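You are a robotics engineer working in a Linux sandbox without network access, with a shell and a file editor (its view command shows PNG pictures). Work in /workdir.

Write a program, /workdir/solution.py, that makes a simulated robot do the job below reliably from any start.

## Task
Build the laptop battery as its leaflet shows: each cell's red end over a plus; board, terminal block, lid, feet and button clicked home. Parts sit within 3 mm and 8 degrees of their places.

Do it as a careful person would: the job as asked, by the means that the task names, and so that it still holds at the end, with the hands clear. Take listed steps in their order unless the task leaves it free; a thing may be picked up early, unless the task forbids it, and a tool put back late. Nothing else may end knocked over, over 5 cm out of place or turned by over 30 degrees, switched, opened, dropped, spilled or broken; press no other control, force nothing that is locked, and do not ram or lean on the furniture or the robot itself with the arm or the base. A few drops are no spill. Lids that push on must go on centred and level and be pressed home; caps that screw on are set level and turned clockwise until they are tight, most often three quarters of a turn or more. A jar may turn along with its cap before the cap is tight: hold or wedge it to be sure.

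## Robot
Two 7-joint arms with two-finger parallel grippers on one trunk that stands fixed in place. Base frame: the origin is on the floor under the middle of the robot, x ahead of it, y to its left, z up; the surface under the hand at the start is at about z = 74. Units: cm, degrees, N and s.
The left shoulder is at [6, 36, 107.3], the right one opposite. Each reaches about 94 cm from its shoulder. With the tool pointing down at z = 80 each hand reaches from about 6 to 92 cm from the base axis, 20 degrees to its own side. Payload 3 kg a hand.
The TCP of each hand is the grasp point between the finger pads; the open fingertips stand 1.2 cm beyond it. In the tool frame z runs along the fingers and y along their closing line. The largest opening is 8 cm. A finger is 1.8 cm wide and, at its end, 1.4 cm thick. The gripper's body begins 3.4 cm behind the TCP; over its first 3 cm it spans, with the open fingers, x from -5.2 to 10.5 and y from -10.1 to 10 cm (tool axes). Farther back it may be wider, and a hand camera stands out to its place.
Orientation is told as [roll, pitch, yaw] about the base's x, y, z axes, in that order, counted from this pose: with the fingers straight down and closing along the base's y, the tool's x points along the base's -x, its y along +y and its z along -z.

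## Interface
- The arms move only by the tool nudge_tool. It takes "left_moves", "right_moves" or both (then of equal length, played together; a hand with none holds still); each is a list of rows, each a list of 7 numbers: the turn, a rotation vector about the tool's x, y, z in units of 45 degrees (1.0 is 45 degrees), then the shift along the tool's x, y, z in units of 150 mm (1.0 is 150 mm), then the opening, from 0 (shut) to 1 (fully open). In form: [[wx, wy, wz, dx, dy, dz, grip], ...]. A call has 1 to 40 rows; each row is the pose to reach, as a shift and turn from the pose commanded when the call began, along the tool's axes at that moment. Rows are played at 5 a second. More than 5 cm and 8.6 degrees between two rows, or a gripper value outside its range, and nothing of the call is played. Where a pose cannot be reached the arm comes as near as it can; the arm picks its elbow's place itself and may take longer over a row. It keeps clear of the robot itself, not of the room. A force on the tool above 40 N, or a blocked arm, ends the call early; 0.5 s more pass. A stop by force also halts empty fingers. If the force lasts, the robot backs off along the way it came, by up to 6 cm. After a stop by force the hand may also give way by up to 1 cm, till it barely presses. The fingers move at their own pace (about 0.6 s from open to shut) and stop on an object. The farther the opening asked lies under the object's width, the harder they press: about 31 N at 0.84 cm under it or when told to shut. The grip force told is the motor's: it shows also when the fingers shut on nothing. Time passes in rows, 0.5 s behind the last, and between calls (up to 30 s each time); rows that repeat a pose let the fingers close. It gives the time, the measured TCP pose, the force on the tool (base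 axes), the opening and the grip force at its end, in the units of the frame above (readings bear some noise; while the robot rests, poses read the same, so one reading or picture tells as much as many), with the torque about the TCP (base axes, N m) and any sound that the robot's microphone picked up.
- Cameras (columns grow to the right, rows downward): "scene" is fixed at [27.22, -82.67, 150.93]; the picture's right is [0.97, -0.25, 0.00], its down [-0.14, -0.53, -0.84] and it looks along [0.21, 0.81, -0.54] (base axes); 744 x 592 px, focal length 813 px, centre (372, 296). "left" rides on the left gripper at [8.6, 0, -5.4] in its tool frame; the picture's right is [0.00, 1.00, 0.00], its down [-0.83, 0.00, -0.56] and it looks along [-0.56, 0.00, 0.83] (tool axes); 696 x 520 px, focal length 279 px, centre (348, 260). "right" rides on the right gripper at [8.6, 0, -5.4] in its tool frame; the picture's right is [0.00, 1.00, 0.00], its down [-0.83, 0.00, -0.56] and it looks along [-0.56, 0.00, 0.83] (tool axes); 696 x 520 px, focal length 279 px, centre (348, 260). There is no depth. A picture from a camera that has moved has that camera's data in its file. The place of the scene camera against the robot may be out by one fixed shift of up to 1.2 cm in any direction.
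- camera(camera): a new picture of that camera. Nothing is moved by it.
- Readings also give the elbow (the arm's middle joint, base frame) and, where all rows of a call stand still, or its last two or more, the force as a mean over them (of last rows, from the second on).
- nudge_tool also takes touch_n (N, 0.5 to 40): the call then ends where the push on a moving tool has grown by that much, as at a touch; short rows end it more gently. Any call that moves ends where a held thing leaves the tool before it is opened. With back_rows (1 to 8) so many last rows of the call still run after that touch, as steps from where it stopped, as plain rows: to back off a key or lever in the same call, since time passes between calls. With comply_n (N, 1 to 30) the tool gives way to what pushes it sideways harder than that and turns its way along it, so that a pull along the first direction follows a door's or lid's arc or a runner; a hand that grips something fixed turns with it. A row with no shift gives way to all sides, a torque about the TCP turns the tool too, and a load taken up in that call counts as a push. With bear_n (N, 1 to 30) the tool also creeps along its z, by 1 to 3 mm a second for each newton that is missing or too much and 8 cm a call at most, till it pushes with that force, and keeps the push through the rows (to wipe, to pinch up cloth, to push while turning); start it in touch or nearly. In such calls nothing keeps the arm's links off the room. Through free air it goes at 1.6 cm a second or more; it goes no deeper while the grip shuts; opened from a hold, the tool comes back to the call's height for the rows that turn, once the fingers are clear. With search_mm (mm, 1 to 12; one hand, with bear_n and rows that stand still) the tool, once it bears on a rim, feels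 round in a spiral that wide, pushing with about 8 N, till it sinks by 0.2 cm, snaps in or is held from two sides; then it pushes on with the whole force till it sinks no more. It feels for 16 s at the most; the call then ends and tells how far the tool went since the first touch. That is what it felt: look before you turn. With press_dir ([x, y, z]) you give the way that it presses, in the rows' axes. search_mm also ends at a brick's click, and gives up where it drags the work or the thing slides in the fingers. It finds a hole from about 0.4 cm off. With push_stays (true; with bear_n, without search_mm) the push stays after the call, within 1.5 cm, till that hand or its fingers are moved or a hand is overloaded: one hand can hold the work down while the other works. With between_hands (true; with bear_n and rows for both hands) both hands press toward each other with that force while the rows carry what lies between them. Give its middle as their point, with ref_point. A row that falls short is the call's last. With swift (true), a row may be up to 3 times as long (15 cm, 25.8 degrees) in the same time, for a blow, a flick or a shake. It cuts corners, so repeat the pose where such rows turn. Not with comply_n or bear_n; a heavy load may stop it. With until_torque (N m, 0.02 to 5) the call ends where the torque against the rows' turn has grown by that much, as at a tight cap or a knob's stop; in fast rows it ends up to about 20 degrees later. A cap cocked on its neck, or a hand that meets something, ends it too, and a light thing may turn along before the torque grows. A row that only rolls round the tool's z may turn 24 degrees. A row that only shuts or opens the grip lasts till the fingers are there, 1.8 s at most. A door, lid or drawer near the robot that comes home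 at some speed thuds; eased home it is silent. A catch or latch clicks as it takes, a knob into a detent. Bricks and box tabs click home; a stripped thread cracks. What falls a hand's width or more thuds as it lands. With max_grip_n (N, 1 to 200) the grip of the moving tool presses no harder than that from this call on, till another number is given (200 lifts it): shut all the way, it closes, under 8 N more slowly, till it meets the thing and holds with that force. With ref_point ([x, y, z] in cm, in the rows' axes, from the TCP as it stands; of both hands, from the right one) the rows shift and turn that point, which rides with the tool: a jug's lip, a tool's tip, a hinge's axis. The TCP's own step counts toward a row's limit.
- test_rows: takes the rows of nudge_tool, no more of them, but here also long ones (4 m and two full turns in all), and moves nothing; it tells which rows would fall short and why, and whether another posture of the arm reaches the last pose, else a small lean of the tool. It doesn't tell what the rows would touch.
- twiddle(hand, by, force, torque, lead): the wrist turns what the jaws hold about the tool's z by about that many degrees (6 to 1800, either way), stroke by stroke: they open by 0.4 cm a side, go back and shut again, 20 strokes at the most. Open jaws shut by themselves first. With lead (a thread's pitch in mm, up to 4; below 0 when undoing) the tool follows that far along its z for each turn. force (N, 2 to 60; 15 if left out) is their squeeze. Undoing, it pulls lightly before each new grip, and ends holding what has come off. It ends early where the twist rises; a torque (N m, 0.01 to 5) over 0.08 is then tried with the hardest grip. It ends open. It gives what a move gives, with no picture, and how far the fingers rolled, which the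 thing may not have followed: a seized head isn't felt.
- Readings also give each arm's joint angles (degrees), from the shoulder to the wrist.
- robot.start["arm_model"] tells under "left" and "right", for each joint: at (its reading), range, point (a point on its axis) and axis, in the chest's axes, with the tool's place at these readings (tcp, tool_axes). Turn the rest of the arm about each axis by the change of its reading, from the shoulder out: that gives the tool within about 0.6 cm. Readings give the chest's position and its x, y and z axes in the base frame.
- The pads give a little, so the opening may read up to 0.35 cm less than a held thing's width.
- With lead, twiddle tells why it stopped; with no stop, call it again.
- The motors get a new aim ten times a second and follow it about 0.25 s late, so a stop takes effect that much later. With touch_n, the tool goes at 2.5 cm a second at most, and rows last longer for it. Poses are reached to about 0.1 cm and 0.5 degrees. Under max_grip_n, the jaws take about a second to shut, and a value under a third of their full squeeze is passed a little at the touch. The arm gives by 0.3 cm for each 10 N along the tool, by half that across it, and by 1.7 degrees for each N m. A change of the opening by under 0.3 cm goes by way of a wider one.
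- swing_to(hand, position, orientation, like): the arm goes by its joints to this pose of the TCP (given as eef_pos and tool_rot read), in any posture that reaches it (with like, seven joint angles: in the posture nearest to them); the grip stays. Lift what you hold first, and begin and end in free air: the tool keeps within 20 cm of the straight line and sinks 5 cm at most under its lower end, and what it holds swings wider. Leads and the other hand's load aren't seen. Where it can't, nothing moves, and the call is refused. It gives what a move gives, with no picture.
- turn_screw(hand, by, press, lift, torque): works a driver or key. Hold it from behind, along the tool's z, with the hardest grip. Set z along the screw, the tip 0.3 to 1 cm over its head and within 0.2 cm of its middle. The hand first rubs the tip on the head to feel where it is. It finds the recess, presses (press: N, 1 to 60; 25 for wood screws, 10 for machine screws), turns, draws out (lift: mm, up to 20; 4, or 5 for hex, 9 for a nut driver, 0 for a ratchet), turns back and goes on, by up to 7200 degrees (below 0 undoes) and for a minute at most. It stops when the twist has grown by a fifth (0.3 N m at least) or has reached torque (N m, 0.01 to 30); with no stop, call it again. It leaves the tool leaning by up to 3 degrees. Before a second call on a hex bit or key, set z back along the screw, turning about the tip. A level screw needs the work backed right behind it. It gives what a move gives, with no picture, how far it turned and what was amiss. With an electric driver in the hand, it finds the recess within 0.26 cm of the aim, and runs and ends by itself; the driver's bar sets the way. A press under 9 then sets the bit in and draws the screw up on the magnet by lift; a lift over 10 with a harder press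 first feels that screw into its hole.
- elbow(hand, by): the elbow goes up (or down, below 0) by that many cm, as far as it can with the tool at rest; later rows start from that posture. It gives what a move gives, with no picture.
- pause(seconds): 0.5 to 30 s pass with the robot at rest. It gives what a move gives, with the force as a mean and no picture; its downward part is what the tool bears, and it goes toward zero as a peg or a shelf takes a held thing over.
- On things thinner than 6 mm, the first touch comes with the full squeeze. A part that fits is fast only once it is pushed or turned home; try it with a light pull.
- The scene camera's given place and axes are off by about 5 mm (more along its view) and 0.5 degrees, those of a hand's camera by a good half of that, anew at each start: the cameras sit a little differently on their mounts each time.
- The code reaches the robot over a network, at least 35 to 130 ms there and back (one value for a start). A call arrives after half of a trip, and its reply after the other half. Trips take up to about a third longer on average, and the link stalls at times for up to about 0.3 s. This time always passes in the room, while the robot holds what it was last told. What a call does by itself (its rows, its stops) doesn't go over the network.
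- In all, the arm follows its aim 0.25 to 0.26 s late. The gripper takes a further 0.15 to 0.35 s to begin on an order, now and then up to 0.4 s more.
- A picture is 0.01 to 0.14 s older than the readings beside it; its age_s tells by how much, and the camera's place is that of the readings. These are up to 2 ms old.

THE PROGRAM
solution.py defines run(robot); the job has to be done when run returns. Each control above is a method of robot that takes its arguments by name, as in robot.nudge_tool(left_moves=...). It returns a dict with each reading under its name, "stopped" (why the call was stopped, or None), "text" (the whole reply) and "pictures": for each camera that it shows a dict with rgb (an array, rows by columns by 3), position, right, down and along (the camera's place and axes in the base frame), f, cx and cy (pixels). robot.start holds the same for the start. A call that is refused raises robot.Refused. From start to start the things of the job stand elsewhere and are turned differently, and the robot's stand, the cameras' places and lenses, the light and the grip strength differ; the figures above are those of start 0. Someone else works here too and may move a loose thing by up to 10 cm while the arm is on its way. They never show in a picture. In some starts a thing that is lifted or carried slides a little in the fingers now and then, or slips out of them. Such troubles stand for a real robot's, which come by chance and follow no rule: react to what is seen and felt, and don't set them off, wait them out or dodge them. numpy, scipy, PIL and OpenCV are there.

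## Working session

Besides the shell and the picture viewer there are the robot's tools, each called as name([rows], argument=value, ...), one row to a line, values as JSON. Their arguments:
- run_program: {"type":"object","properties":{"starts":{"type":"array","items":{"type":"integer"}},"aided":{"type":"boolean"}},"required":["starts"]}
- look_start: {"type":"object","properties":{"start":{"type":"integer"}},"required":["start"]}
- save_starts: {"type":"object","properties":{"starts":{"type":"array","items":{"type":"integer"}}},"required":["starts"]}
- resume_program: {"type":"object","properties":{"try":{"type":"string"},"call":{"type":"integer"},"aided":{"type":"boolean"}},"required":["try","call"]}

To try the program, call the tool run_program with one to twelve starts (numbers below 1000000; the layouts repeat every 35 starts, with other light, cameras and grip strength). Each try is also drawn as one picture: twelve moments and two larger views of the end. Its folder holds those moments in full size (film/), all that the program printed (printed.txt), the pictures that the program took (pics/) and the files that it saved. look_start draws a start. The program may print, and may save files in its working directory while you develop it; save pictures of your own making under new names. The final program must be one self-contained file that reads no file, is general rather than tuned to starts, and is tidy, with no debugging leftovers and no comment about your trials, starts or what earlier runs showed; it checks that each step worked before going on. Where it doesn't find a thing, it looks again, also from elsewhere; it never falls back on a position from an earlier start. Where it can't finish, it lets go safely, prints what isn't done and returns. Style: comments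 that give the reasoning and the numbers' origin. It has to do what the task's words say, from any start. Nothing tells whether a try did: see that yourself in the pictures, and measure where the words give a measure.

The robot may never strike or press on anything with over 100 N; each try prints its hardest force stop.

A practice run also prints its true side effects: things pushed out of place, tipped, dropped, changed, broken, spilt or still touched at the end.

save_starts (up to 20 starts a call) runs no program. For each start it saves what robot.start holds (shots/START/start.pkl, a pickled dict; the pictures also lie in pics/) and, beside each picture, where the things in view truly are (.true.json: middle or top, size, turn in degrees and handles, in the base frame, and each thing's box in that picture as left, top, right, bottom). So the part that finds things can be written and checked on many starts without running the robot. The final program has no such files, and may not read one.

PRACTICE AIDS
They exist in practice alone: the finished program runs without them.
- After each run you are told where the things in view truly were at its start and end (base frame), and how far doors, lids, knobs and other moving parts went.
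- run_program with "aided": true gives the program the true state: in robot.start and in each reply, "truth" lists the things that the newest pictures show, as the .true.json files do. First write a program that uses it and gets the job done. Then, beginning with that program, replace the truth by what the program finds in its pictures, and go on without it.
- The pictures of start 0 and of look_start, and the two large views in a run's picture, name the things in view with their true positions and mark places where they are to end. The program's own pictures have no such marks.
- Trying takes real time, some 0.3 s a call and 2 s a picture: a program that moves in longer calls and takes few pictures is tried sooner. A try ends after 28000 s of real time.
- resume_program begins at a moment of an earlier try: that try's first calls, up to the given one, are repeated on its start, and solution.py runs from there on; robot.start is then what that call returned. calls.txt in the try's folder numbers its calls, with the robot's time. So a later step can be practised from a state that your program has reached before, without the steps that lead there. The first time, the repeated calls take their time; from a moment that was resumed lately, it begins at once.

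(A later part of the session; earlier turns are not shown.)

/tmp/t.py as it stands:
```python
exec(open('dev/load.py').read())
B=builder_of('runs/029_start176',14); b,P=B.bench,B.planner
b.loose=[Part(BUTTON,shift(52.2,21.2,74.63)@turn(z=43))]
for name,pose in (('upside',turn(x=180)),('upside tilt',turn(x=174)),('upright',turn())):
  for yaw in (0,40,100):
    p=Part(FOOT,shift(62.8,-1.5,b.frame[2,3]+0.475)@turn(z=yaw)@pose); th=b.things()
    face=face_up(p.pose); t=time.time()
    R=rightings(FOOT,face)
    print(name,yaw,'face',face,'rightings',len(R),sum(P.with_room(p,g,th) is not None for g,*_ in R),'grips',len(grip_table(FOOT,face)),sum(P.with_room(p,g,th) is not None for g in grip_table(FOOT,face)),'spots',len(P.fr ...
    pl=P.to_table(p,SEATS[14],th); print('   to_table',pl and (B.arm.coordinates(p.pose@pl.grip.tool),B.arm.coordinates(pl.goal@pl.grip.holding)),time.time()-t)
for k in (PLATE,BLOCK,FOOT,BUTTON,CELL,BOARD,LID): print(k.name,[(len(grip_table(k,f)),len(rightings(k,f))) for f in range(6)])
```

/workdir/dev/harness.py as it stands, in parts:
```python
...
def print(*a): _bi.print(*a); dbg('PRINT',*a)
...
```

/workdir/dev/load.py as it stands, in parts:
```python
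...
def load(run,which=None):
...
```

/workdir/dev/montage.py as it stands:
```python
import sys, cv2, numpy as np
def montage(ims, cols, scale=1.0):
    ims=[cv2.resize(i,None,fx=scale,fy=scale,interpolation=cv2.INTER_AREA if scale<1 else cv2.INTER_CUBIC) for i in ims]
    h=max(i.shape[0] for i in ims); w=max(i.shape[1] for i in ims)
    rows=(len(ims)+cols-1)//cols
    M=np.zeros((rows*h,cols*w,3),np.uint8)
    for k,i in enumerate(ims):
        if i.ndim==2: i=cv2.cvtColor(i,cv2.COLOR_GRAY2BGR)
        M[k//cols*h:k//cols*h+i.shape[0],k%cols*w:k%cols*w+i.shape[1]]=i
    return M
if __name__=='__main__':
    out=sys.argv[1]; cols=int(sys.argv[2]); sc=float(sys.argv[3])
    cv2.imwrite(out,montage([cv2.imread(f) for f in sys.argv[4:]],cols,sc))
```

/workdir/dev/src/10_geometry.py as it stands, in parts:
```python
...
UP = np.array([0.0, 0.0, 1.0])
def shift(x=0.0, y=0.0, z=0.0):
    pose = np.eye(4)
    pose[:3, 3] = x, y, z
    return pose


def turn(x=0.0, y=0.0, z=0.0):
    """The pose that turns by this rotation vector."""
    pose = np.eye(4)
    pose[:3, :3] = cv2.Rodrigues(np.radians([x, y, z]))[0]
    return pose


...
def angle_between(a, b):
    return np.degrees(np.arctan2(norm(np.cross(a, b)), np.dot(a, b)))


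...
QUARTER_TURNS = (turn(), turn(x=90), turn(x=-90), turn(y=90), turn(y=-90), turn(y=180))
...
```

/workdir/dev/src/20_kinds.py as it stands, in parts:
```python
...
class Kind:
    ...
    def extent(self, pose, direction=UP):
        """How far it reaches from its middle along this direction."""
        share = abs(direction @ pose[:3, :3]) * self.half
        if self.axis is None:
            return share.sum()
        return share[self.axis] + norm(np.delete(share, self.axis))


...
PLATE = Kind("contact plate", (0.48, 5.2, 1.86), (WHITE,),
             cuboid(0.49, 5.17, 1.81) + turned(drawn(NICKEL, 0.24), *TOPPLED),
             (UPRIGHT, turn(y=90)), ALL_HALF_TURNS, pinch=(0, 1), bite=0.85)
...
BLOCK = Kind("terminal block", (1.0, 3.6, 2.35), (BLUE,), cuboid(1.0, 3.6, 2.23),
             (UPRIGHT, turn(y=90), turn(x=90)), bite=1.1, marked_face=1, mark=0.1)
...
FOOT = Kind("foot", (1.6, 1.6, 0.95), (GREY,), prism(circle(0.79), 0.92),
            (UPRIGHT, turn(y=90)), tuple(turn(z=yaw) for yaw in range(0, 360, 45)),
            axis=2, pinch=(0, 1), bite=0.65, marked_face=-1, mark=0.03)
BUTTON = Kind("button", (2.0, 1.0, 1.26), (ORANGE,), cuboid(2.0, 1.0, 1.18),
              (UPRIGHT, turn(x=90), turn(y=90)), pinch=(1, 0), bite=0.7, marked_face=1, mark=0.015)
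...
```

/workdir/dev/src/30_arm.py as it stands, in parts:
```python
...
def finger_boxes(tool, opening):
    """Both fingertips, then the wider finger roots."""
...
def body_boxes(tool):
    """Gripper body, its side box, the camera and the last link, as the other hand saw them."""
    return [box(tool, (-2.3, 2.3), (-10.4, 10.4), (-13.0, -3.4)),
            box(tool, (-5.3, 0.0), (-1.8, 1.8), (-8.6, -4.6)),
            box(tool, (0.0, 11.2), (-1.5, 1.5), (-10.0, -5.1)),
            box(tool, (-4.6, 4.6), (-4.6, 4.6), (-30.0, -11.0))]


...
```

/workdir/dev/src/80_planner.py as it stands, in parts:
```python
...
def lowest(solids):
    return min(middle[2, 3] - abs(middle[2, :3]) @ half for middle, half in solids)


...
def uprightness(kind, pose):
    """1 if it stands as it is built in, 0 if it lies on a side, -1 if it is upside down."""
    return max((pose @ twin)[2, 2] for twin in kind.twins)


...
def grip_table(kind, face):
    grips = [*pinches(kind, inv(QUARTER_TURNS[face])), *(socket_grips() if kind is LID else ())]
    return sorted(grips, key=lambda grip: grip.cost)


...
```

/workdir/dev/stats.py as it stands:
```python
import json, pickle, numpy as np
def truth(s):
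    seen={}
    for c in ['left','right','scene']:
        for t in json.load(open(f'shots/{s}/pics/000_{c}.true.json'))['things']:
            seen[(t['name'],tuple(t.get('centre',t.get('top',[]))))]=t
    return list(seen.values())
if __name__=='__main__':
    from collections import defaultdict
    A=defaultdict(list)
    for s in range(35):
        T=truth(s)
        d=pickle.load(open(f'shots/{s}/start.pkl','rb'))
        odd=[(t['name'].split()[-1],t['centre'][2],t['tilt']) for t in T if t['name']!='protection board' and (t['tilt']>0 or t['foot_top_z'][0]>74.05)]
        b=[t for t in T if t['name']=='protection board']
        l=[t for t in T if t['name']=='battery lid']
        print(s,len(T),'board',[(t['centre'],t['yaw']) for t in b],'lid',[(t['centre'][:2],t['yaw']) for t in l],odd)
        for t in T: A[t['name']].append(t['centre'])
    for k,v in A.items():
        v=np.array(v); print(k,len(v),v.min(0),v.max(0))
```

```bash
cd /workdir && export OMP_NUM_THREADS=1 && python /tmp/t.py; python dev/inside.py 031
```

```text
upside 0 face 5 rightings 0 0 grips 312 60 spots 10
   to_table None 2.727440118789673
upside 40 face 5 rightings 0 0 grips 312 60 spots 10
   to_table None 2.415306568145752
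upside 100 face 5 rightings 0 0 grips 312 60 spots 10
   to_table None 2.4099104404449463
upside tilt 0 face 5 rightings 0 0 grips 312 63 spots 10
   to_table None 3.645717144012451
upside tilt 40 face 5 rightings 0 0 grips 312 66 spots 10
   to_table None 3.5387494564056396
upside tilt 100 face 5 rightings 0 0 grips 312 68 spots 10
   to_table None 3.6546645164489746
upright 0 face 0 rightings 0 0 grips 312 61 spots 10
   to_table (array([ 62.8 ,  -1.5 ,  75.54,   0.  ,   0.  ,   0.  , -90.  ]), array([ 56.61,  -5.99,  75.54,   0.  ,   0.  ,   0.  , -90.  ])) 1.4572982788085938
upright 40 face 0 rightings 0 0 grips 312 57 spots 10
   to_table (array([ 62.8 ,  -1.5 ,  75.54,   0.  ,   0.  ,   0.  , -95.  ]), array([ 56.61,  -5.99,  75.54,   0.  ,   0.  ,   0.  , -95.  ])) 1.3864789009094238
upright 100 face 0 rightings 0 0 grips 312 57 spots 10
   to_table (array([ 62.8 ,  -1.5 ,  75.54,   0.  ,   0.  ,   0.  , -95.  ]), array([ 56.61,  -5.99,  75.54,   0.  ,   0.  ,   0.  , -95.  ])) 1.3551220893859863
contact plate [(1872, 0), (1872, 784), (1872, 784), (1872, 2), (1872, 2), (1872, 0)]
terminal block [(1872, 0), (1872, 231), (1872, 231), (468, 9), (468, 9), (1872, 372)]
foot [(312, 0), (1404, 6), (1404, 6), (1404, 6), (1404, 6), (312, 0)]
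button [(1872, 0), (468, 4), (468, 4), (468, 12), (468, 12), (1872, 144)]
cell [(22464, 0), (22464, 32), (22464, 32), (312, 44), (312, 46), (22464, 5926)]
board [(1872, 0), (1872, 336), (1872, 336), (1872, 0), (1872, 0), (1872, 360)]
lid [(236, 0), (1640, 2), (1640, 2), (1874, 184), (1874, 184), (236, 278)]
031_start200 worst 0.16 cm (cell) 5.8 deg least score 0.51 red ends right 6
031_start201 worst 0.23 cm (contact plate) 9.7 deg least score 0.51 red ends right 6
031_start202 worst 0.21 cm (cell) 5.9 deg least score 0.63 red ends right 6
031_start203 worst 0.18 cm (cell) 6.6 deg least score 0.63 red ends right 6
031_start204 worst 0.15 cm (cell) 3.0 deg least score 0.68 red ends right 6
031_start205 worst 0.25 cm (contact plate) 8.0 deg least score 0.50 red ends right 6
031_start206 worst 0.17 cm (cell) 4.7 deg least score 0.63 red ends right 6
031_start207 worst 0.18 cm (cell) 3.8 deg least score 0.56 red ends right 6
031_start208 worst 0.12 cm (cell) 4.0 deg least score 0.55 red ends right 6
031_start209 worst 0.19 cm (contact plate) 6.3 deg least score 0.57 red ends right 6
031_start210 worst 0.20 cm (cell) 3.1 deg least score 0.54 red ends right 6
031_start211 worst 0.19 cm (cell) 4.6 deg least score 0.64 red ends right 6
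```

View /workdir/out/inside.png

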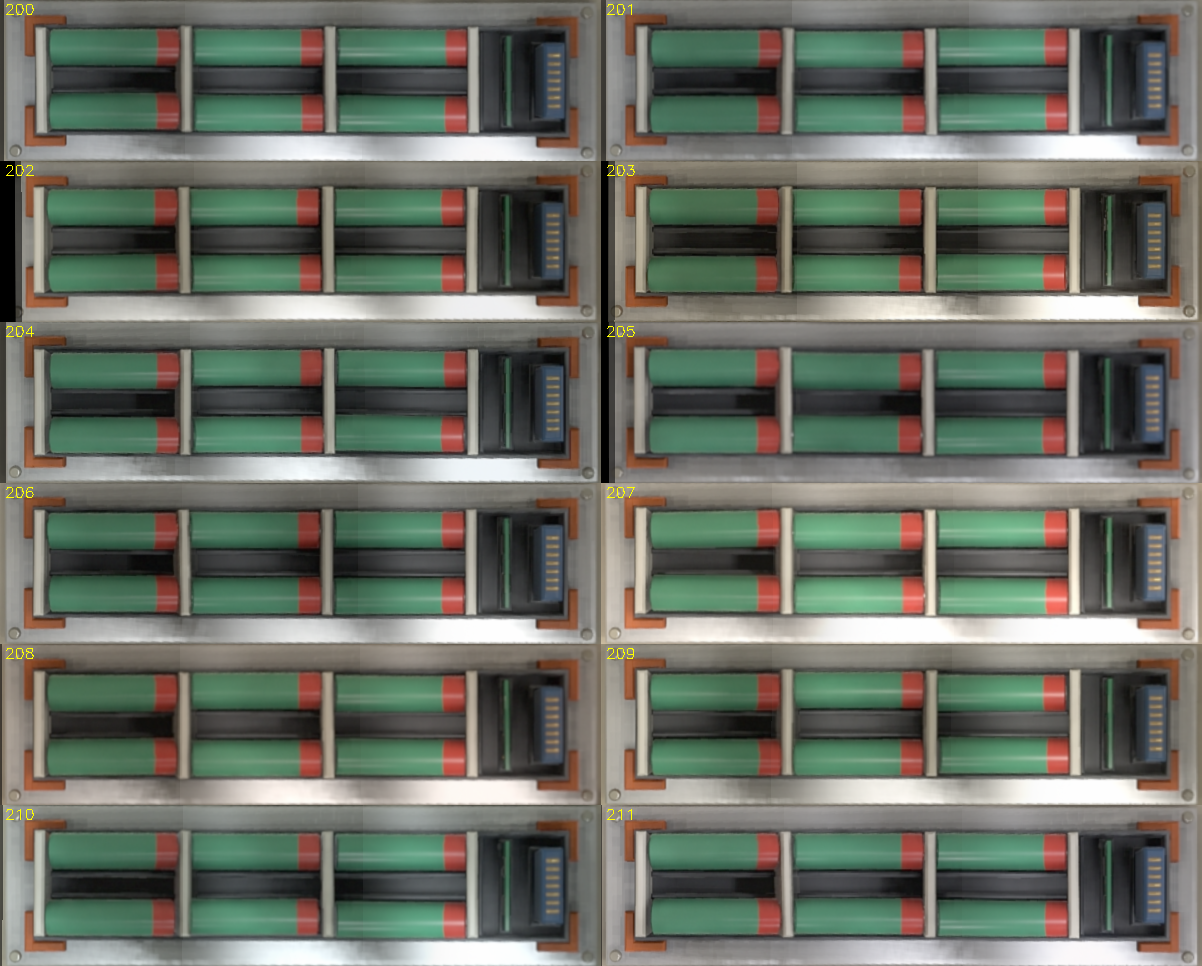

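```bash
cd /workdir && cat dev/inside.py; ls runs/031_start211 runs/031_start211/film; cat runs/031_start211/printed.txt | head -30; for d in 025 028 029; do echo $d; grep -n "depth = min" dev/src_$d/80_planner.py; grep -n "lowest(body_boxes(tool))" dev/src_$d/80_planner.py; done
```

```text
"""inside.py RUN: from a final-build run, rectify and measure the open battery just before the lid went on -> out/inside.png"""
exec(open('dev/load.py').read())
dbg=lambda *a:None
tiles=[]
for run in sorted(glob.glob('runs/%s_*'%sys.argv[1]),key=start_of):
    files=sorted(glob.glob(run+'/pics/*_left.png'),key=lambda f:int(os.path.basename(f).split('_')[0]))[1:]
    metas=[json.load(open(f[:-3]+'json')) for f in files]
    first=json.load(open(run+'/pics/000_left.json')); mount=inv(FINGERS_DOWN)@camera_pose(first); mount[:3,3]=CAMERA_AT
    cam=Camera(mount.copy())
    def view(k):
        p=dict(metas[k]); p['rgb']=cv2.imread(files[k])[...,::-1]; return View(p,camera_pose(p)@inv(mount),8.0,cam)
    k0=next(k for k in range(5) if spot_tray(view(k)) is not None)
    V=[view(k) for k in range(k0,k0+6)]; tray=spot_tray(V[0]); tray=calibrate(V[1:],tray); tray[2,3]=74.0; tray=calibrate(V[1:],tray,True); cam.table_tone=table_tone(V,tray)
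    eyes=np.array([carry(inv(tray),m['position']) for m in metas])
    trip=[k for k in range(len(eyes)-2) if all(abs(eyes[k+i]-(x,0,19))[[0,2]].max()<2.5 for i,x in enumerate((-9,0,9)))]
    best=None
    for k in trip:
        W=[view(k+i) for i in range(3)]
        if fit(CELL,tray@shift(*SEATS[5].place),W,lying_slack(CELL,tray,0.15,0.03,0.3,2)).score>0.4: best=W
    if best is None: print(run,'no look before the lid'); continue
    W=best; solids=[box(tray,x,y,(0,top)) for x,y,top in TRAY_BUILD]+[box(tray,(-13.6,13.6),(-2.9,2.9),(0,1.45))]
    D=[];S=[];red=[]
    for s in SEATS[:12]:
        P=tray@shift(*s.place); scr=solids+[(tray@shift(*o.place),0.9*o.kind.half) for o in SEATS[:12] if o is not s]
        f=fit(s.kind,P,W,lying_slack(s.kind,P,0.15,0.1,2,2),scr); d=difference(P,f.pose); D.append((norm(d[:3]),norm(d[3:]))); S.append(f.score)
        if s.kind is CELL: red.append(np.allclose(right_way_round(CELL,f.pose,W,scr),f.pose))
    D=np.array(D); print(run[5:],'worst %.2f cm (%s) %.1f deg'%(D[:,0].max(),SEATS[D[:,0].argmax()].kind.name,D[:,1].max()),'least score %.2f'%min(S),'red ends right',sum(red))
    grid=plane_grid(tray@shift(z=2.7),(-15,15),(-4,4),0.05)[::-1]
    w=np.array([v.worth(grid) for v in W])**4+1e-30; im=sum(v.rgb_at(grid)*x[...,None] for v,x in zip(W,w))/w.sum(0)[...,None]
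    im=np.ascontiguousarray((255*(im/255)**0.7).astype(np.uint8)[...,::-1]); cv2.putText(im,str(start_of(run)),(4,14),0,0.5,(0,255,255),1); tiles.append(im)
cv2.imwrite('out/inside.png',montage(tiles,2))
runs/031_start211:
calls.txt
film
film.png
pics
printed.txt
solution.py

runs/031_start211/film:
00_0s.png
01_49s.png
02_98s.png
03_143s.png
04_229s.png
05_366s.png
06_566s.png
07_740s.png
08_914s.png
09_1072s.png
10_1328s.png
11_1586s.png
Looking again, as the hand did not rise (stopped in row 5 (left hand): the held thing left the tool; the commanded pose is now the measured one).
Looking again, as the hand did not arrive (stopped in row 12 (left hand): the held thing left the tool; the commanded pose is now the measured one).
Not built in: foot, button.
025
103:            depth = min(depth, height - max(0.04, 0.045 * height))  # the tips stay just off the table
145:            if lowest(body_boxes(tool)) > 0.11 and lowest(finger_boxes(tool, grip.width)) > 0.03:
028
114:            depth = min(depth, height - max(0.04, 0.075 * height))  # the tips stay just off the table
156:            if lowest(body_boxes(tool)) > 0.11 and lowest(finger_boxes(tool, grip.width)) > 0.03:
029
114:            depth = min(depth, height - max(0.04, 0.075 * height))  # the tips stay just off the table
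156:            if lowest(body_boxes(tool)) > 0.11 and lowest(finger_boxes(tool, grip.width)) > 0.03:
```

```bash
cd /workdir && export OMP_NUM_THREADS=1 && cat > /tmp/t2.py <<'E'
exec(open('dev/load.py').read())
for kind,face in ((FOOT,5),(FOOT,1),(PLATE,3),(BUTTON,1),(BUTTON,3),(BLOCK,3)):
    posture=inv(QUARTER_TURNS[face]); print(kind.name,face); seen=set()
    for grip, side in itertools.product(grip_table(kind, face), (-1, 1)):
        settled = posture @ turn(*grip.closing * side * 90)
        if uprightness(kind, settled) < uprightness(kind, posture) + 0.5: continue
        lack = np.degrees(np.arctan2(kind.extent(posture), kind.extent(settled))) / 4
        for angle in (90, 90 - lack):
            held = posture @ turn(*grip.closing * side * angle)
            tool = shift(z=kind.extent(held)) @ held @ grip.holding
            t0=shift(z=kind.extent(posture))@posture@grip.tool
            key=(round(angle_between(t0[:3,2],-UP)*np.sign(t0[2,0])),round(angle),round(angle_between(tool[:3,2],-UP)*np.sign(tool[2,0])),round(lowest(body_boxes(t0)),2),round(lowest(body_boxes(tool)),2),round(lowest(finger_boxes(tool, grip.width)),2))
            if key not in seen and key[4]>-0.5 and key[3]>-0.3: seen.add(key); print('  pitch %d turn %d -> pitch %d  body0 %.2f body %.2f fingers %.2f'%key, 'cost %.1f'%grip.cost)
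E
python /tmp/t2.py | head -120
```

```text
foot 5
  pitch -31 turn 82 -> pitch 51  body0 0.20 body -0.07 fingers -0.28 cost 2.6
  pitch 51 turn 82 -> pitch -31  body0 0.33 body -0.20 fingers -0.26 cost 4.2
foot 1
  pitch -25 turn 75 -> pitch 50  body0 2.01 body 0.07 fingers -0.29 cost 2.1
  pitch -31 turn 75 -> pitch 44  body0 0.72 body 0.82 fingers -0.30 cost 2.6
  pitch -25 turn 75 -> pitch 50  body0 2.01 body -0.05 fingers -0.41 cost 2.9
  pitch -25 turn 75 -> pitch 50  body0 2.01 body 0.19 fingers -0.17 cost 2.9
  pitch -19 turn 75 -> pitch 56  body0 3.29 body -0.45 fingers -0.04 cost 3.1
  pitch -31 turn 75 -> pitch 44  body0 0.72 body 0.71 fingers -0.42 cost 3.4
  pitch -31 turn 75 -> pitch 44  body0 0.72 body 0.94 fingers -0.18 cost 3.4
  pitch -25 turn 75 -> pitch 50  body0 2.01 body -0.16 fingers -0.52 cost 3.6
  pitch -25 turn 75 -> pitch 50  body0 2.01 body 0.30 fingers -0.06 cost 3.6
  pitch -19 turn 75 -> pitch 56  body0 3.29 body -0.34 fingers 0.06 cost 3.7
  pitch -31 turn 75 -> pitch 44  body0 0.72 body 0.60 fingers -0.53 cost 4.1
  pitch -31 turn 75 -> pitch 44  body0 0.72 body 1.05 fingers -0.07 cost 4.1
  pitch -25 turn 75 -> pitch 50  body0 2.01 body -0.26 fingers -0.62 cost 4.2
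  pitch -25 turn 75 -> pitch 50  body0 2.01 body 0.40 fingers 0.04 cost 4.2
  pitch 51 turn 75 -> pitch -24  body0 0.76 body 1.27 fingers -0.29 cost 4.2
  pitch -19 turn 75 -> pitch 56  body0 3.29 body -0.26 fingers 0.14 cost 4.3
  pitch -31 turn 75 -> pitch 44  body0 0.72 body 0.49 fingers -0.63 cost 4.7
  pitch -31 turn 75 -> pitch 44  body0 0.72 body 1.16 fingers 0.03 cost 4.7
  pitch -25 turn 75 -> pitch 50  body0 2.01 body -0.34 fingers -0.71 cost 4.8
  pitch -25 turn 75 -> pitch 50  body0 2.01 body 0.48 fingers 0.12 cost 4.8
  pitch 42 turn 75 -> pitch -33  body0 1.94 body -0.41 fingers -0.08 cost 5.0
  pitch 51 turn 75 -> pitch -24  body0 0.76 body 1.39 fingers -0.18 cost 5.0
  pitch 51 turn 75 -> pitch -24  body0 0.76 body 1.15 fingers -0.41 cost 5.0
  pitch -31 turn 75 -> pitch 44  body0 0.72 body 0.41 fingers -0.71 cost 5.3
  pitch -31 turn 75 -> pitch 44  body0 0.72 body 1.24 fingers 0.12 cost 5.3
  pitch 42 turn 75 -> pitch -33  body0 1.94 body -0.31 fingers 0.02 cost 5.7
  pitch 51 turn 75 -> pitch -24  body0 0.76 body 1.50 fingers -0.06 cost 5.8
  pitch 51 turn 75 -> pitch -24  body0 0.76 body 1.04 fingers -0.52 cost 5.8
  pitch 42 turn 75 -> pitch -33  body0 1.94 body -0.22 fingers 0.11 cost 6.2
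  pitch 51 turn 75 -> pitch -24  body0 0.76 body 1.60 fingers 0.04 cost 6.4
  pitch 51 turn 75 -> pitch -24  body0 0.76 body 0.94 fingers -0.63 cost 6.4
  pitch 51 turn 75 -> pitch -24  body0 0.76 body 1.68 fingers 0.12 cost 7.0
  pitch 51 turn 75 -> pitch -24  body0 0.76 body 0.86 fingers -0.71 cost 7.0
contact plate 3
  pitch -31 turn 86 -> pitch 55  body0 0.17 body -0.47 fingers -0.17 cost 3.4
  pitch -31 turn 86 -> pitch 55  body0 0.17 body -0.25 fingers 0.06 cost 4.1
  pitch -31 turn 86 -> pitch 55  body0 0.17 body -0.04 fingers 0.26 cost 4.7
  pitch -31 turn 90 -> pitch 59  body0 0.17 body -0.40 fingers 0.37 cost 5.3
  pitch -31 turn 86 -> pitch 55  body0 0.17 body 0.12 fingers 0.43 cost 5.3
  pitch 51 turn 86 -> pitch -35  body0 0.30 body -0.33 fingers 0.47 cost 6.4
  pitch 51 turn 86 -> pitch -35  body0 0.30 body -0.16 fingers 0.64 cost 7.0
button 1
  pitch -31 turn 80 -> pitch 49  body0 0.21 body 0.06 fingers -0.40 cost 2.6
  pitch -31 turn 80 -> pitch 49  body0 0.21 body -0.10 fingers -0.56 cost 3.4
  pitch -31 turn 80 -> pitch 49  body0 0.21 body 0.22 fingers -0.24 cost 3.4
  pitch -25 turn 80 -> pitch 55  body0 1.47 body -0.36 fingers -0.06 cost 3.6
  pitch -31 turn 80 -> pitch 49  body0 0.21 body -0.25 fingers -0.71 cost 4.1
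  pitch -31 turn 80 -> pitch 49  body0 0.21 body 0.37 fingers -0.09 cost 4.1
  pitch -25 turn 80 -> pitch 55  body0 1.47 body -0.22 fingers 0.08 cost 4.2
  pitch 51 turn 80 -> pitch -29  body0 0.34 body 0.10 fingers -0.37 cost 4.2
  pitch -31 turn 80 -> pitch 49  body0 0.21 body -0.39 fingers -0.85 cost 4.7
  pitch -31 turn 80 -> pitch 49  body0 0.21 body 0.50 fingers 0.04 cost 4.7
  pitch -25 turn 80 -> pitch 55  body0 1.47 body -0.11 fingers 0.19 cost 4.8
  pitch 51 turn 80 -> pitch -29  body0 0.34 body 0.26 fingers -0.21 cost 5.0
  pitch 51 turn 80 -> pitch -29  body0 0.34 body -0.06 fingers -0.53 cost 5.0
  pitch -31 turn 80 -> pitch 49  body0 0.21 body 0.62 fingers 0.16 cost 5.3
  pitch 51 turn 80 -> pitch -29  body0 0.34 body 0.41 fingers -0.06 cost 5.8
  pitch 51 turn 80 -> pitch -29  body0 0.34 body -0.21 fingers -0.68 cost 5.8
  pitch 51 turn 80 -> pitch -29  body0 0.34 body 0.55 fingers 0.08 cost 6.4
  pitch 51 turn 80 -> pitch -29  body0 0.34 body -0.35 fingers -0.82 cost 6.4
  pitch 51 turn 80 -> pitch -29  body0 0.34 body 0.66 fingers 0.19 cost 7.0
  pitch 51 turn 80 -> pitch -29  body0 0.34 body -0.46 fingers -0.93 cost 7.0
button 3
  pitch -25 turn 76 -> pitch 51  body0 2.37 body 0.25 fingers -0.06 cost 2.1
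  pitch -19 turn 76 -> pitch 57  body0 3.65 body -0.35 fingers 0.10 cost 2.4
  pitch -31 turn 76 -> pitch 45  body0 1.08 body 1.01 fingers -0.06 cost 2.6
  pitch -25 turn 76 -> pitch 51  body0 2.37 body 0.09 fingers -0.22 cost 2.9
  pitch -25 turn 76 -> pitch 51  body0 2.37 body 0.41 fingers 0.09 cost 2.9
  pitch -19 turn 76 -> pitch 57  body0 3.65 body -0.20 fingers 0.25 cost 3.1
  pitch -31 turn 76 -> pitch 45  body0 1.08 body 0.85 fingers -0.22 cost 3.4
  pitch -31 turn 76 -> pitch 45  body0 1.08 body 1.17 fingers 0.10 cost 3.4
  pitch 42 turn 76 -> pitch -34  body0 2.29 body -0.49 fingers -0.08 cost 3.5
  pitch -25 turn 76 -> pitch 51  body0 2.37 body -0.06 fingers -0.37 cost 3.6
  pitch -25 turn 76 -> pitch 51  body0 2.37 body 0.55 fingers 0.24 cost 3.6
  pitch -19 turn 76 -> pitch 57  body0 3.65 body -0.07 fingers 0.38 cost 3.7
  pitch -31 turn 76 -> pitch 45  body0 1.08 body 0.71 fingers -0.37 cost 4.1
  pitch -31 turn 76 -> pitch 45  body0 1.08 body 1.32 fingers 0.24 cost 4.1
  pitch -25 turn 76 -> pitch 51  body0 2.37 body -0.19 fingers -0.50 cost 4.2
  pitch -25 turn 76 -> pitch 51  body0 2.37 body 0.69 fingers 0.37 cost 4.2
  pitch 51 turn 76 -> pitch -25  body0 1.10 body 1.39 fingers -0.09 cost 4.2
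  pitch 42 turn 76 -> pitch -34  body0 2.29 body -0.33 fingers 0.08 cost 4.3
  pitch -19 turn 76 -> pitch 57  body0 3.65 body 0.04 fingers 0.49 cost 4.3
  pitch -31 turn 76 -> pitch 45  body0 1.08 body 0.57 fingers -0.50 cost 4.7
  pitch -31 turn 76 -> pitch 45  body0 1.08 body 1.45 fingers 0.38 cost 4.7
  pitch -25 turn 76 -> pitch 51  body0 2.37 body -0.30 fingers -0.61 cost 4.8
  pitch -25 turn 76 -> pitch 51  body0 2.37 body 0.80 fingers 0.48 cost 4.8
  pitch 42 turn 76 -> pitch -34  body0 2.29 body -0.18 fingers 0.23 cost 5.0
  pitch 51 turn 76 -> pitch -25  body0 1.10 body 1.55 fingers 0.07 cost 5.0
  pitch 51 turn 76 -> pitch -25  body0 1.10 body 1.24 fingers -0.25 cost 5.0
  pitch -31 turn 76 -> pitch 45  body0 1.08 body 0.46 fingers -0.61 cost 5.3
  pitch -31 turn 76 -> pitch 45  body0 1.08 body 1.56 fingers 0.49 cost 5.3
  pitch 42 turn 76 -> pitch -34  body0 2.29 body -0.05 fingers 0.36 cost 5.7
  pitch 51 turn 76 -> pitch -25  body0 1.10 body 1.70 fingers 0.21 cost 5.8
  pitch 51 turn 76 -> pitch -25  body0 1.10 body 1.09 fingers -0.40 cost 5.8
  pitch 42 turn 76 -> pitch -34  body0 2.29 body 0.06 fingers 0.47 cost 6.2
  pitch 51 turn 76 -> pitch -25  body0 1.10 body 1.83 fingers 0.35 cost 6.4
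  pitch 51 turn 76 -> pitch -25  body0 1.10 body 0.96 fingers -0.53 cost 6.4
  pitch 51 turn 76 -> pitch -25  body0 1.10 body 1.94 fingers 0.46 cost 7.0
  pitch 51 turn 76 -> pitch -25  body0 1.10 body 0.85 fingers -0.64 cost 7.0
terminal block 3
  pitch -31 turn 84 -> pitch 53  body0 0.20 body 0.06 fingers 0.09 cost 2.6
  pitch -25 turn 84 -> pitch 59  body0 1.46 body -0.36 fingers 0.43 cost 2.9
  pitch -31 turn 84 -> pitch 53  body0 0.20 body -0.24 fingers -0.21 cost 3.4
  pitch -31 turn 90 -> pitch 59  body0 0.20 body -0.47 fingers 0.29 cost 3.4
  pitch -31 turn 84 -> pitch 53  body0 0.20 body 0.36 fingers 0.39 cost 3.4
  pitch -25 turn 84 -> pitch 59  body0 1.46 body -0.08 fingers 0.71 cost 3.6
  pitch -31 turn 90 -> pitch 59  body0 0.20 body -0.19 fingers 0.58 cost 4.1
  pitch -31 turn 84 -> pitch 53  body0 0.20 body 0.64 fingers 0.67 cost 4.1
  pitch -25 turn 84 -> pitch 59  body0 1.46 body 0.17 fingers 0.97 cost 4.2
  pitch 51 turn 84 -> pitch -33  body0 0.33 body -0.29 fingers 0.05 cost 4.2
  pitch -19 turn 84 -> pitch 65  body0 2.71 body -0.35 fingers 1.20 cost 4.3
  pitch -31 turn 90 -> pitch 59  body0 0.20 body 0.07 fingers 0.84 cost 4.7
  pitch -31 turn 84 -> pitch 53  body0 0.20 body 0.90 fingers 0.93 cost 4.7
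  pitch -25 turn 90 -> pitch 65  body0 1.46 body -0.42 fingers 1.10 cost 4.8
  pitch -25 turn 84 -> pitch 59  body0 1.46 body 0.38 fingers 1.18 cost 4.8
  pitch 51 turn 84 -> pitch -33  body0 0.33 body 0.01 fingers 0.36 cost 5.0
```

```bash
cd /workdir && grep -n -i "bear" runs/031_start211/calls.txt | cut -c1-420 | tail -8; tail -5 runs/031_start211/calls.txt | cut -c1-300; grep -l "PLAN.* 0.0$" runs/*/log.txt | head -20; cat mk mkfinal; cat dev/harness.py
```

```text
922 1575.3 s camera
923 1577.0 s nudge_tool
924 1577.0 s camera
925 1582.9 s nudge_tool
926 1586.0 s nudge_tool
runs/016_start21/log.txt
runs/016_start8/log.txt
runs/017_start31/log.txt
runs/019_start30/log.txt
runs/019_start32/log.txt
runs/019_start4/log.txt
runs/023_start91/log.txt
runs/027_start161/log.txt
#!/bin/sh
cd /workdir; cat dev/src/*.py $1 dev/harness.py > solution.py; python -m pyflakes solution.py 2>/dev/null; python -c "import ast;ast.parse(open('solution.py').read())"
#!/bin/sh
cd /workdir; cat dev/src/*.py | grep -v '^ *dbg(' > ${1:-solution.py}; python -m pyflakes ${1:-solution.py} 2>/dev/null; python -c "import ast;ast.parse(open('${1:-solution.py}').read())"


# ======================= practice harness (not part of the final program) =======================
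import json as _json, time as _time, traceback as _tb, builtins as _bi
np.set_printoptions(suppress=True, linewidth=200)
_LOG = open('log.txt', 'w'); _META = open('views.jsonl', 'w'); _T0=_time.time()
def dbg(*a): _bi.print(*[np.round(x,2) if isinstance(x,(np.ndarray,float)) else x for x in a], file=_LOG, flush=True)
def print(*a): _bi.print(*a); dbg('PRINT',*a)
def _near(r):
    ro, pi, ya = r['left_tool_rot']; T = shift(*r['left_eef_pos']) @ turn(z=ya) @ turn(y=pi) @ turn(x=ro) @ FINGERS_DOWN
    ts = [(norm(np.array(t['centre']) - place_of(T)), i, t) for i, t in enumerate(r.get('truth') or [])]
    if not ts or min(ts)[0] > 2.5: return ''
    t = min(ts)[2]
    return '| %s %s tilt %s' % (t['name'][-5:], np.round(carry(inv(T), t['centre']), 1), t['tilt'])
class _Spy:
    def __init__(s, robot):
        s._r = robot; s.start = robot.start; s.Refused = robot.Refused; s.last = robot.start; s.n = 0; s.pics = 0; s.truth = robot.start.get('truth')
    def __getattr__(s, name):
        f = getattr(s._r, name)
        def call(**kw):
            r = f(**kw); s.n += 1
            if name == 'camera':
                s.truth = r.get('truth'); p = r['pictures'][kw['camera']]
                _META.write(_json.dumps(dict(n=s.n, cam=kw['camera'], pos=s.last['left_eef_pos'], rot=s.last['left_tool_rot'], w=s.last['left_width'], truth=s.truth)) + '\n'); _META.flush()
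                dbg('  . %d pic %d' % (s.n, s.pics)); s.pics += 1
            elif name == 'test_rows': dbg('  . %d test' % s.n, r['text'][:150])
            else:
                s.last = r
                extra = {k: v for k, v in r.items() if not k.startswith(('left_', 'right_', 'chest', 'stop', 'left joints', 'right joints')) and k not in ('text', 'truth', 'pictures', 'time_s')}
                dbg('  . %d t%.0f' % (s.n, r['time_s']), {k: np.round(v).tolist() if k == 'like' else v for k, v in kw.items() if not k.endswith(('moves','_dir','tion'))} or '', r['left_eef_pos'], r['left_tool_rot'], 'F', r['left_contact_force'], 'w', r['left_width'], 'q', [round(q) for q in r['left_joint angles']], 'e', round(r['left_elbow'][1]), (r['stopped'] or '')[8:100], extra or '', _near(r))
            return r
        return call
_explore = Scout.explore
def _ex(self):
    try: _explore(self)
    finally:
        if self.bench: np.savez('cal.npz', tray=self.bench.frame, mount=self.camera.mount, tone=self.camera.table_tone)
Scout.explore = _ex
_look = Scout.look
def _lk(self):
    v = _look(self)
    if SPY.truth and self.bench:
        for t in SPY.truth:
            c = np.array(t['centre'])
            if norm((c - place_of(v.tool))[:2]) < 2.6: dbg('     truth', t['name'], c, 'uvz', carry(inv(self.bench.frame), c), 'yaw', t['yaw'], 'tilt', t['tilt'], 'tool', carry(inv(v.tool), c), 'held', place_of(self.held.pose) if self.held else '')
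    return v
Scout.look = _lk
_run = run
def run(robot):
    global SPY
    SPY = _Spy(robot)
    try: _run(SPY)
    except BaseException:
        dbg(_tb.format_exc()); raise
    finally: dbg('REAL', round(_time.time()-_T0), 'cpu', round(_time.process_time()))
```

```bash
cd /workdir && for f in $(grep -l "PLAN.* 0.0$" runs/*/log.txt); do echo == $f; grep "PLAN.* 0.0$" $f | cut -c1-150; grep "'bear_n': 4" $f | cut -c1-230; done; ls runs/031_start211/pics | sort -n | tail -130 | grep png | tr '\n' ' '
```

```text
== runs/016_start21/log.txt
PLAN lid False 3 [  87.65   12.92   76.78    0.    -25.      0.   -180.  ] 0.0
PLAN lid False 3 [  87.15   13.34   76.78    0.    -25.      0.   -180.  ] 0.0
PLAN lid False 3 [  86.45   14.72   76.77   12.5   -21.65    0.   -150.  ] 0.0
PLAN lid False 3 [  85.86   15.79   76.78   12.5   -21.65    0.   -150.  ] 0.0
PLAN lid False 3 [  85.62   17.21   76.77   12.5   -21.65    0.   -150.  ] 0.0
  . 373 t586 {'bear_n': 4.0} [85.66, 14.99, 76.77] [0.1, 25.4, -179.8] F [1.4, -2.2, 4.4] w 0.02 q [6, 68, 13, 65, -37, 27, -141] e 31   
  . 387 t606 {'bear_n': 4.0} [85.55, 15.91, 76.77] [0.1, 25.2, 179.6] F [1.9, -2.7, 3.3] w 0.0 q [4, 67, 14, 66, -38, 26, -142] e 31   | y lid [-0.2  1.3  2. ] tilt 0
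  . 401 t626 {'bear_n': 4.0} [84.99, 17.19, 76.78] [0.2, 25.1, -149.9] F [1.1, -3.5, 5.5] w 0.01 q [12, 67, 6, 63, -38, 38, -109] e 29   
  . 415 t646 {'bear_n': 4.0} [85.13, 18.6, 76.76] [0.1, 24.8, -149.9] F [-0.2, -1.2, 4.5] w 0.02 q [10, 66, 6, 64, -38, 37, -110] e 29   | y lid [-1.3  1.4  1.5] tilt 0
  . 430 t667 {'bear_n': 4.0} [84.91, 20.04, 76.76] [0.2, 25.1, -150.0] F [-0.8, -1.5, 4.3] w 0.02 q [8, 65, 7, 66, -40, 35, -110] e 30   | y lid [-1.2  1.   1.5] tilt 0
== runs/016_start8/log.txt
PLAN board False 6 [48.88  4.25 77.41 -0.    0.    0.   -0.  ] 0.0
PLAN board False 6 [50.24 26.05 78.56  0.   -0.    0.   -0.  ] 0.0
PLAN board False 6 [50.39 11.72 78.52 -0.   -0.    0.    0.  ] 0.0
PLAN board False 6 [48.69  3.44 77.3   0.   -0.    0.   -0.  ] 0.0
  . 384 t630 {'bear_n': 4.0} [47.2, -1.62, 76.67] [-0.1, -0.1, -0.2] F [0.3, 0.9, 0.2] w 0.0 q [71, 37, -26, 122, 34, 28, 19] e 13   
== runs/017_start31/log.txt
PLAN board False 14 [68.93 14.23 77.16  0.   -0.    0.    0.  ] 0.0
  . 541 t884 {'bear_n': 4.0} [66.45, 5.42, 75.5] [0.1, 0.0, -0.1] F [-0.1, -0.6, -1.2] w 0.0 q [18, 50, 10, 94, -12, 38, 34] e 26   
== runs/019_start30/log.txt
PLAN contact plate False 6 [42.6  13.21 77.3   0.   25.   -0.   -0.  ] 0.0
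PLAN contact plate False 6 [ 42.64  13.35  77.3   12.5   21.65  -0.   -30.  ] 0.0
PLAN contact plate False 6 [ 42.74  13.46  77.3   21.65  12.5   -0.   -60.  ] 0.0
PLAN contact plate False 6 [ 42.89  13.5   77.3   25.     0.    -0.   -90.  ] 0.0
PLAN contact plate False 6 [  43.04   13.46   77.3    21.65  -12.5     0.   -120.  ] 0.0
PLAN contact plate False 6 [ 43.04  13.46  77.3   21.65 -12.5    0.    60.  ] 0.0
PLAN contact plate False 6 [  42.64   13.35   77.3    12.5    21.65   -0.   -210.  ] 0.0
PLAN contact plate False 6 [  42.6    13.21   77.3    -0.     25.      0.   -180.  ] 0.0
PLAN contact plate False 6 [43.05 13.21 77.32  0.   42.   -0.    0.  ] 0.0
== runs/019_start32/log.txt
PLAN board False 10 [ 67.93   5.12  77.4    0.    -0.     0.   -60.  ] 0.0
  . 363 t659 {'bear_n': 4.0} [77.88, 4.99, 76.5] [-0.3, -0.1, -60.0] F [-2.4, -0.4, 6.0] w 0.03 q [15, 71, 15, 51, -16, 59, -31] e 25   
== runs/019_start4/log.txt
PLAN board False 6 [40.17  4.2  75.51 -0.   -0.    0.   -0.  ] 0.0
PLAN board False 6 [ 39.5    4.25  75.76  25.     0.    -0.   -90.  ] 0.0
PLAN board False 6 [38.1   4.39 75.49  0.   -0.    0.   -0.  ] 0.0
PLAN board False 6 [37.5   4.28 75.49 -0.   -0.    0.    0.  ] 0.0
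PLAN board False 6 [ 36.44   4.15  75.48   0.     0.    -0.   -90.  ] 0.0
PLAN board False 6 [34.65  4.41 75.5  -0.   -0.    0.    0.  ] 0.0
  . 467 t800 {'bear_n': 4.0} [37.75, 4.21, 75.6] [0.1, -0.2, -0.2] F [-2.7, -0.3, 6.6] w 0.71 q [33, 26, 9, 144, -20, 12, 59] e 24 in row 6 (left hand): the force on the tool passed its limit at 40 N (the readings are from   | boa
  . 513 t865 {'bear_n': 4.0} [33.8, 5.8, 75.57] [0.5, 25.0, -89.7] F [1.4, -0.8, 2.6] w 0.02 q [23, 29, 26, 136, -42, 46, -4] e 24   
  . 528 t894 {'bear_n': 4.0} [32.24, 4.4, 75.22] [0.0, 0.0, 0.0] F [2.0, 0.5, 4.1] w 0.01 q [37, 24, 8, 150, -25, 8, 69] e 23   
  . 557 t939 {'bear_n': 4.0} [31.59, 4.21, 75.24] [-0.1, -0.2, -0.1] F [5.2, 0.6, 4.4] w 0.0 q [40, 23, 6, 151, -22, 7, 68] e 23   
  . 659 t1074 {'bear_n': 4.0} [30.66, 5.57, 75.39] [0.2, 0.1, -90.2] F [-0.3, 0.4, 0.3] w 0.0 q [18, 25, 22, 150, -54, 12, 1] e 27   
  . 691 t1121 {'bear_n': 4.0} [34.87, 4.38, 75.62] [0.2, 0.0, 0.5] F [-0.4, -0.5, 0.0] w 1.04 q [23, 25, 17, 146, -37, 12, 76] e 26 in row 3 (left hand): the force on the tool passed its limit at 40 N (the readings are from   | bo
== runs/023_start91/log.txt
PLAN lid False 6 [  87.64   12.93   76.79    0.     25.      0.   -180.  ] 0.0
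PLAN lid False 6 [  86.76   14.53   76.81   -0.     25.      0.   -150.  ] 0.0
PLAN lid False 6 [  86.11   17.44   76.76    0.     25.      0.   -150.  ] 0.0
  . 573 t954 {'bear_n': 4.0} [84.63, 18.17, 76.77] [0.1, 25.0, 180.0] F [0.4, -2.2, 4.8] w 0.02 q [5, 64, 10, 72, -33, 22, -145] e 32   
  . 593 t985 {'bear_n': 4.0} [85.2, 20.33, 76.78] [0.2, 24.9, -149.7] F [-0.1, -3.0, 5.6] w 0.01 q [12, 65, 1, 66, -33, 34, -113] e 29   
  . 613 t1016 {'bear_n': 4.0} [81.84, 21.45, 76.73] [-0.1, 24.8, -149.8] F [1.4, -3.0, 3.9] w 0.0 q [12, 58, 0, 79, -36, 29, -108] e 29   
== runs/027_start161/log.txt
PLAN lid False 6 [  87.65   12.93   76.78    0.     25.      0.   -180.  ] 0.0
  . 573 t1029 {'bear_n': 4.0} [84.74, 18.03, 76.75] [0.5, 24.8, -179.8] F [0.2, -2.7, 3.0] w 0.0 q [12, 63, 1, 73, -17, 20, -153] e 29   
814_left.png 816_left.png 823_left.png 825_left.png 827_left.png 829_left.png 831_left.png 833_left.png 835_left.png 837_left.png 845_left.png 847_left.png 849_left.png 851_left.png 853_left.png 855_left.png 857_left.png 859_left.png 866_left.png 868_left.png 870_left.png 872_left.png 874_left.png 876_left.png 878_left.png 880_left.png 888_left.png 890_left.png 892_left.png 894_left.png 896_left.png 898_left.png 900_left.png 902_left.png 909_left.png 911_left.png 913_left.png 916_left.png 918_left.png 920_left.png 922_left.png 925_left.png 933_left.png 935_left.png 937_left.png 939_left.png 941_left.png 943_left.png 945_left.png 947_left.png 954_left.png 956_left.png 958_left.png 960_left.png 962_left.png 964_left.png 966_left.png 968_left.png 976_left.png 978_left.png 980_left.png 983_left.png 985_left.png 987_left.png 989_left.png 
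```

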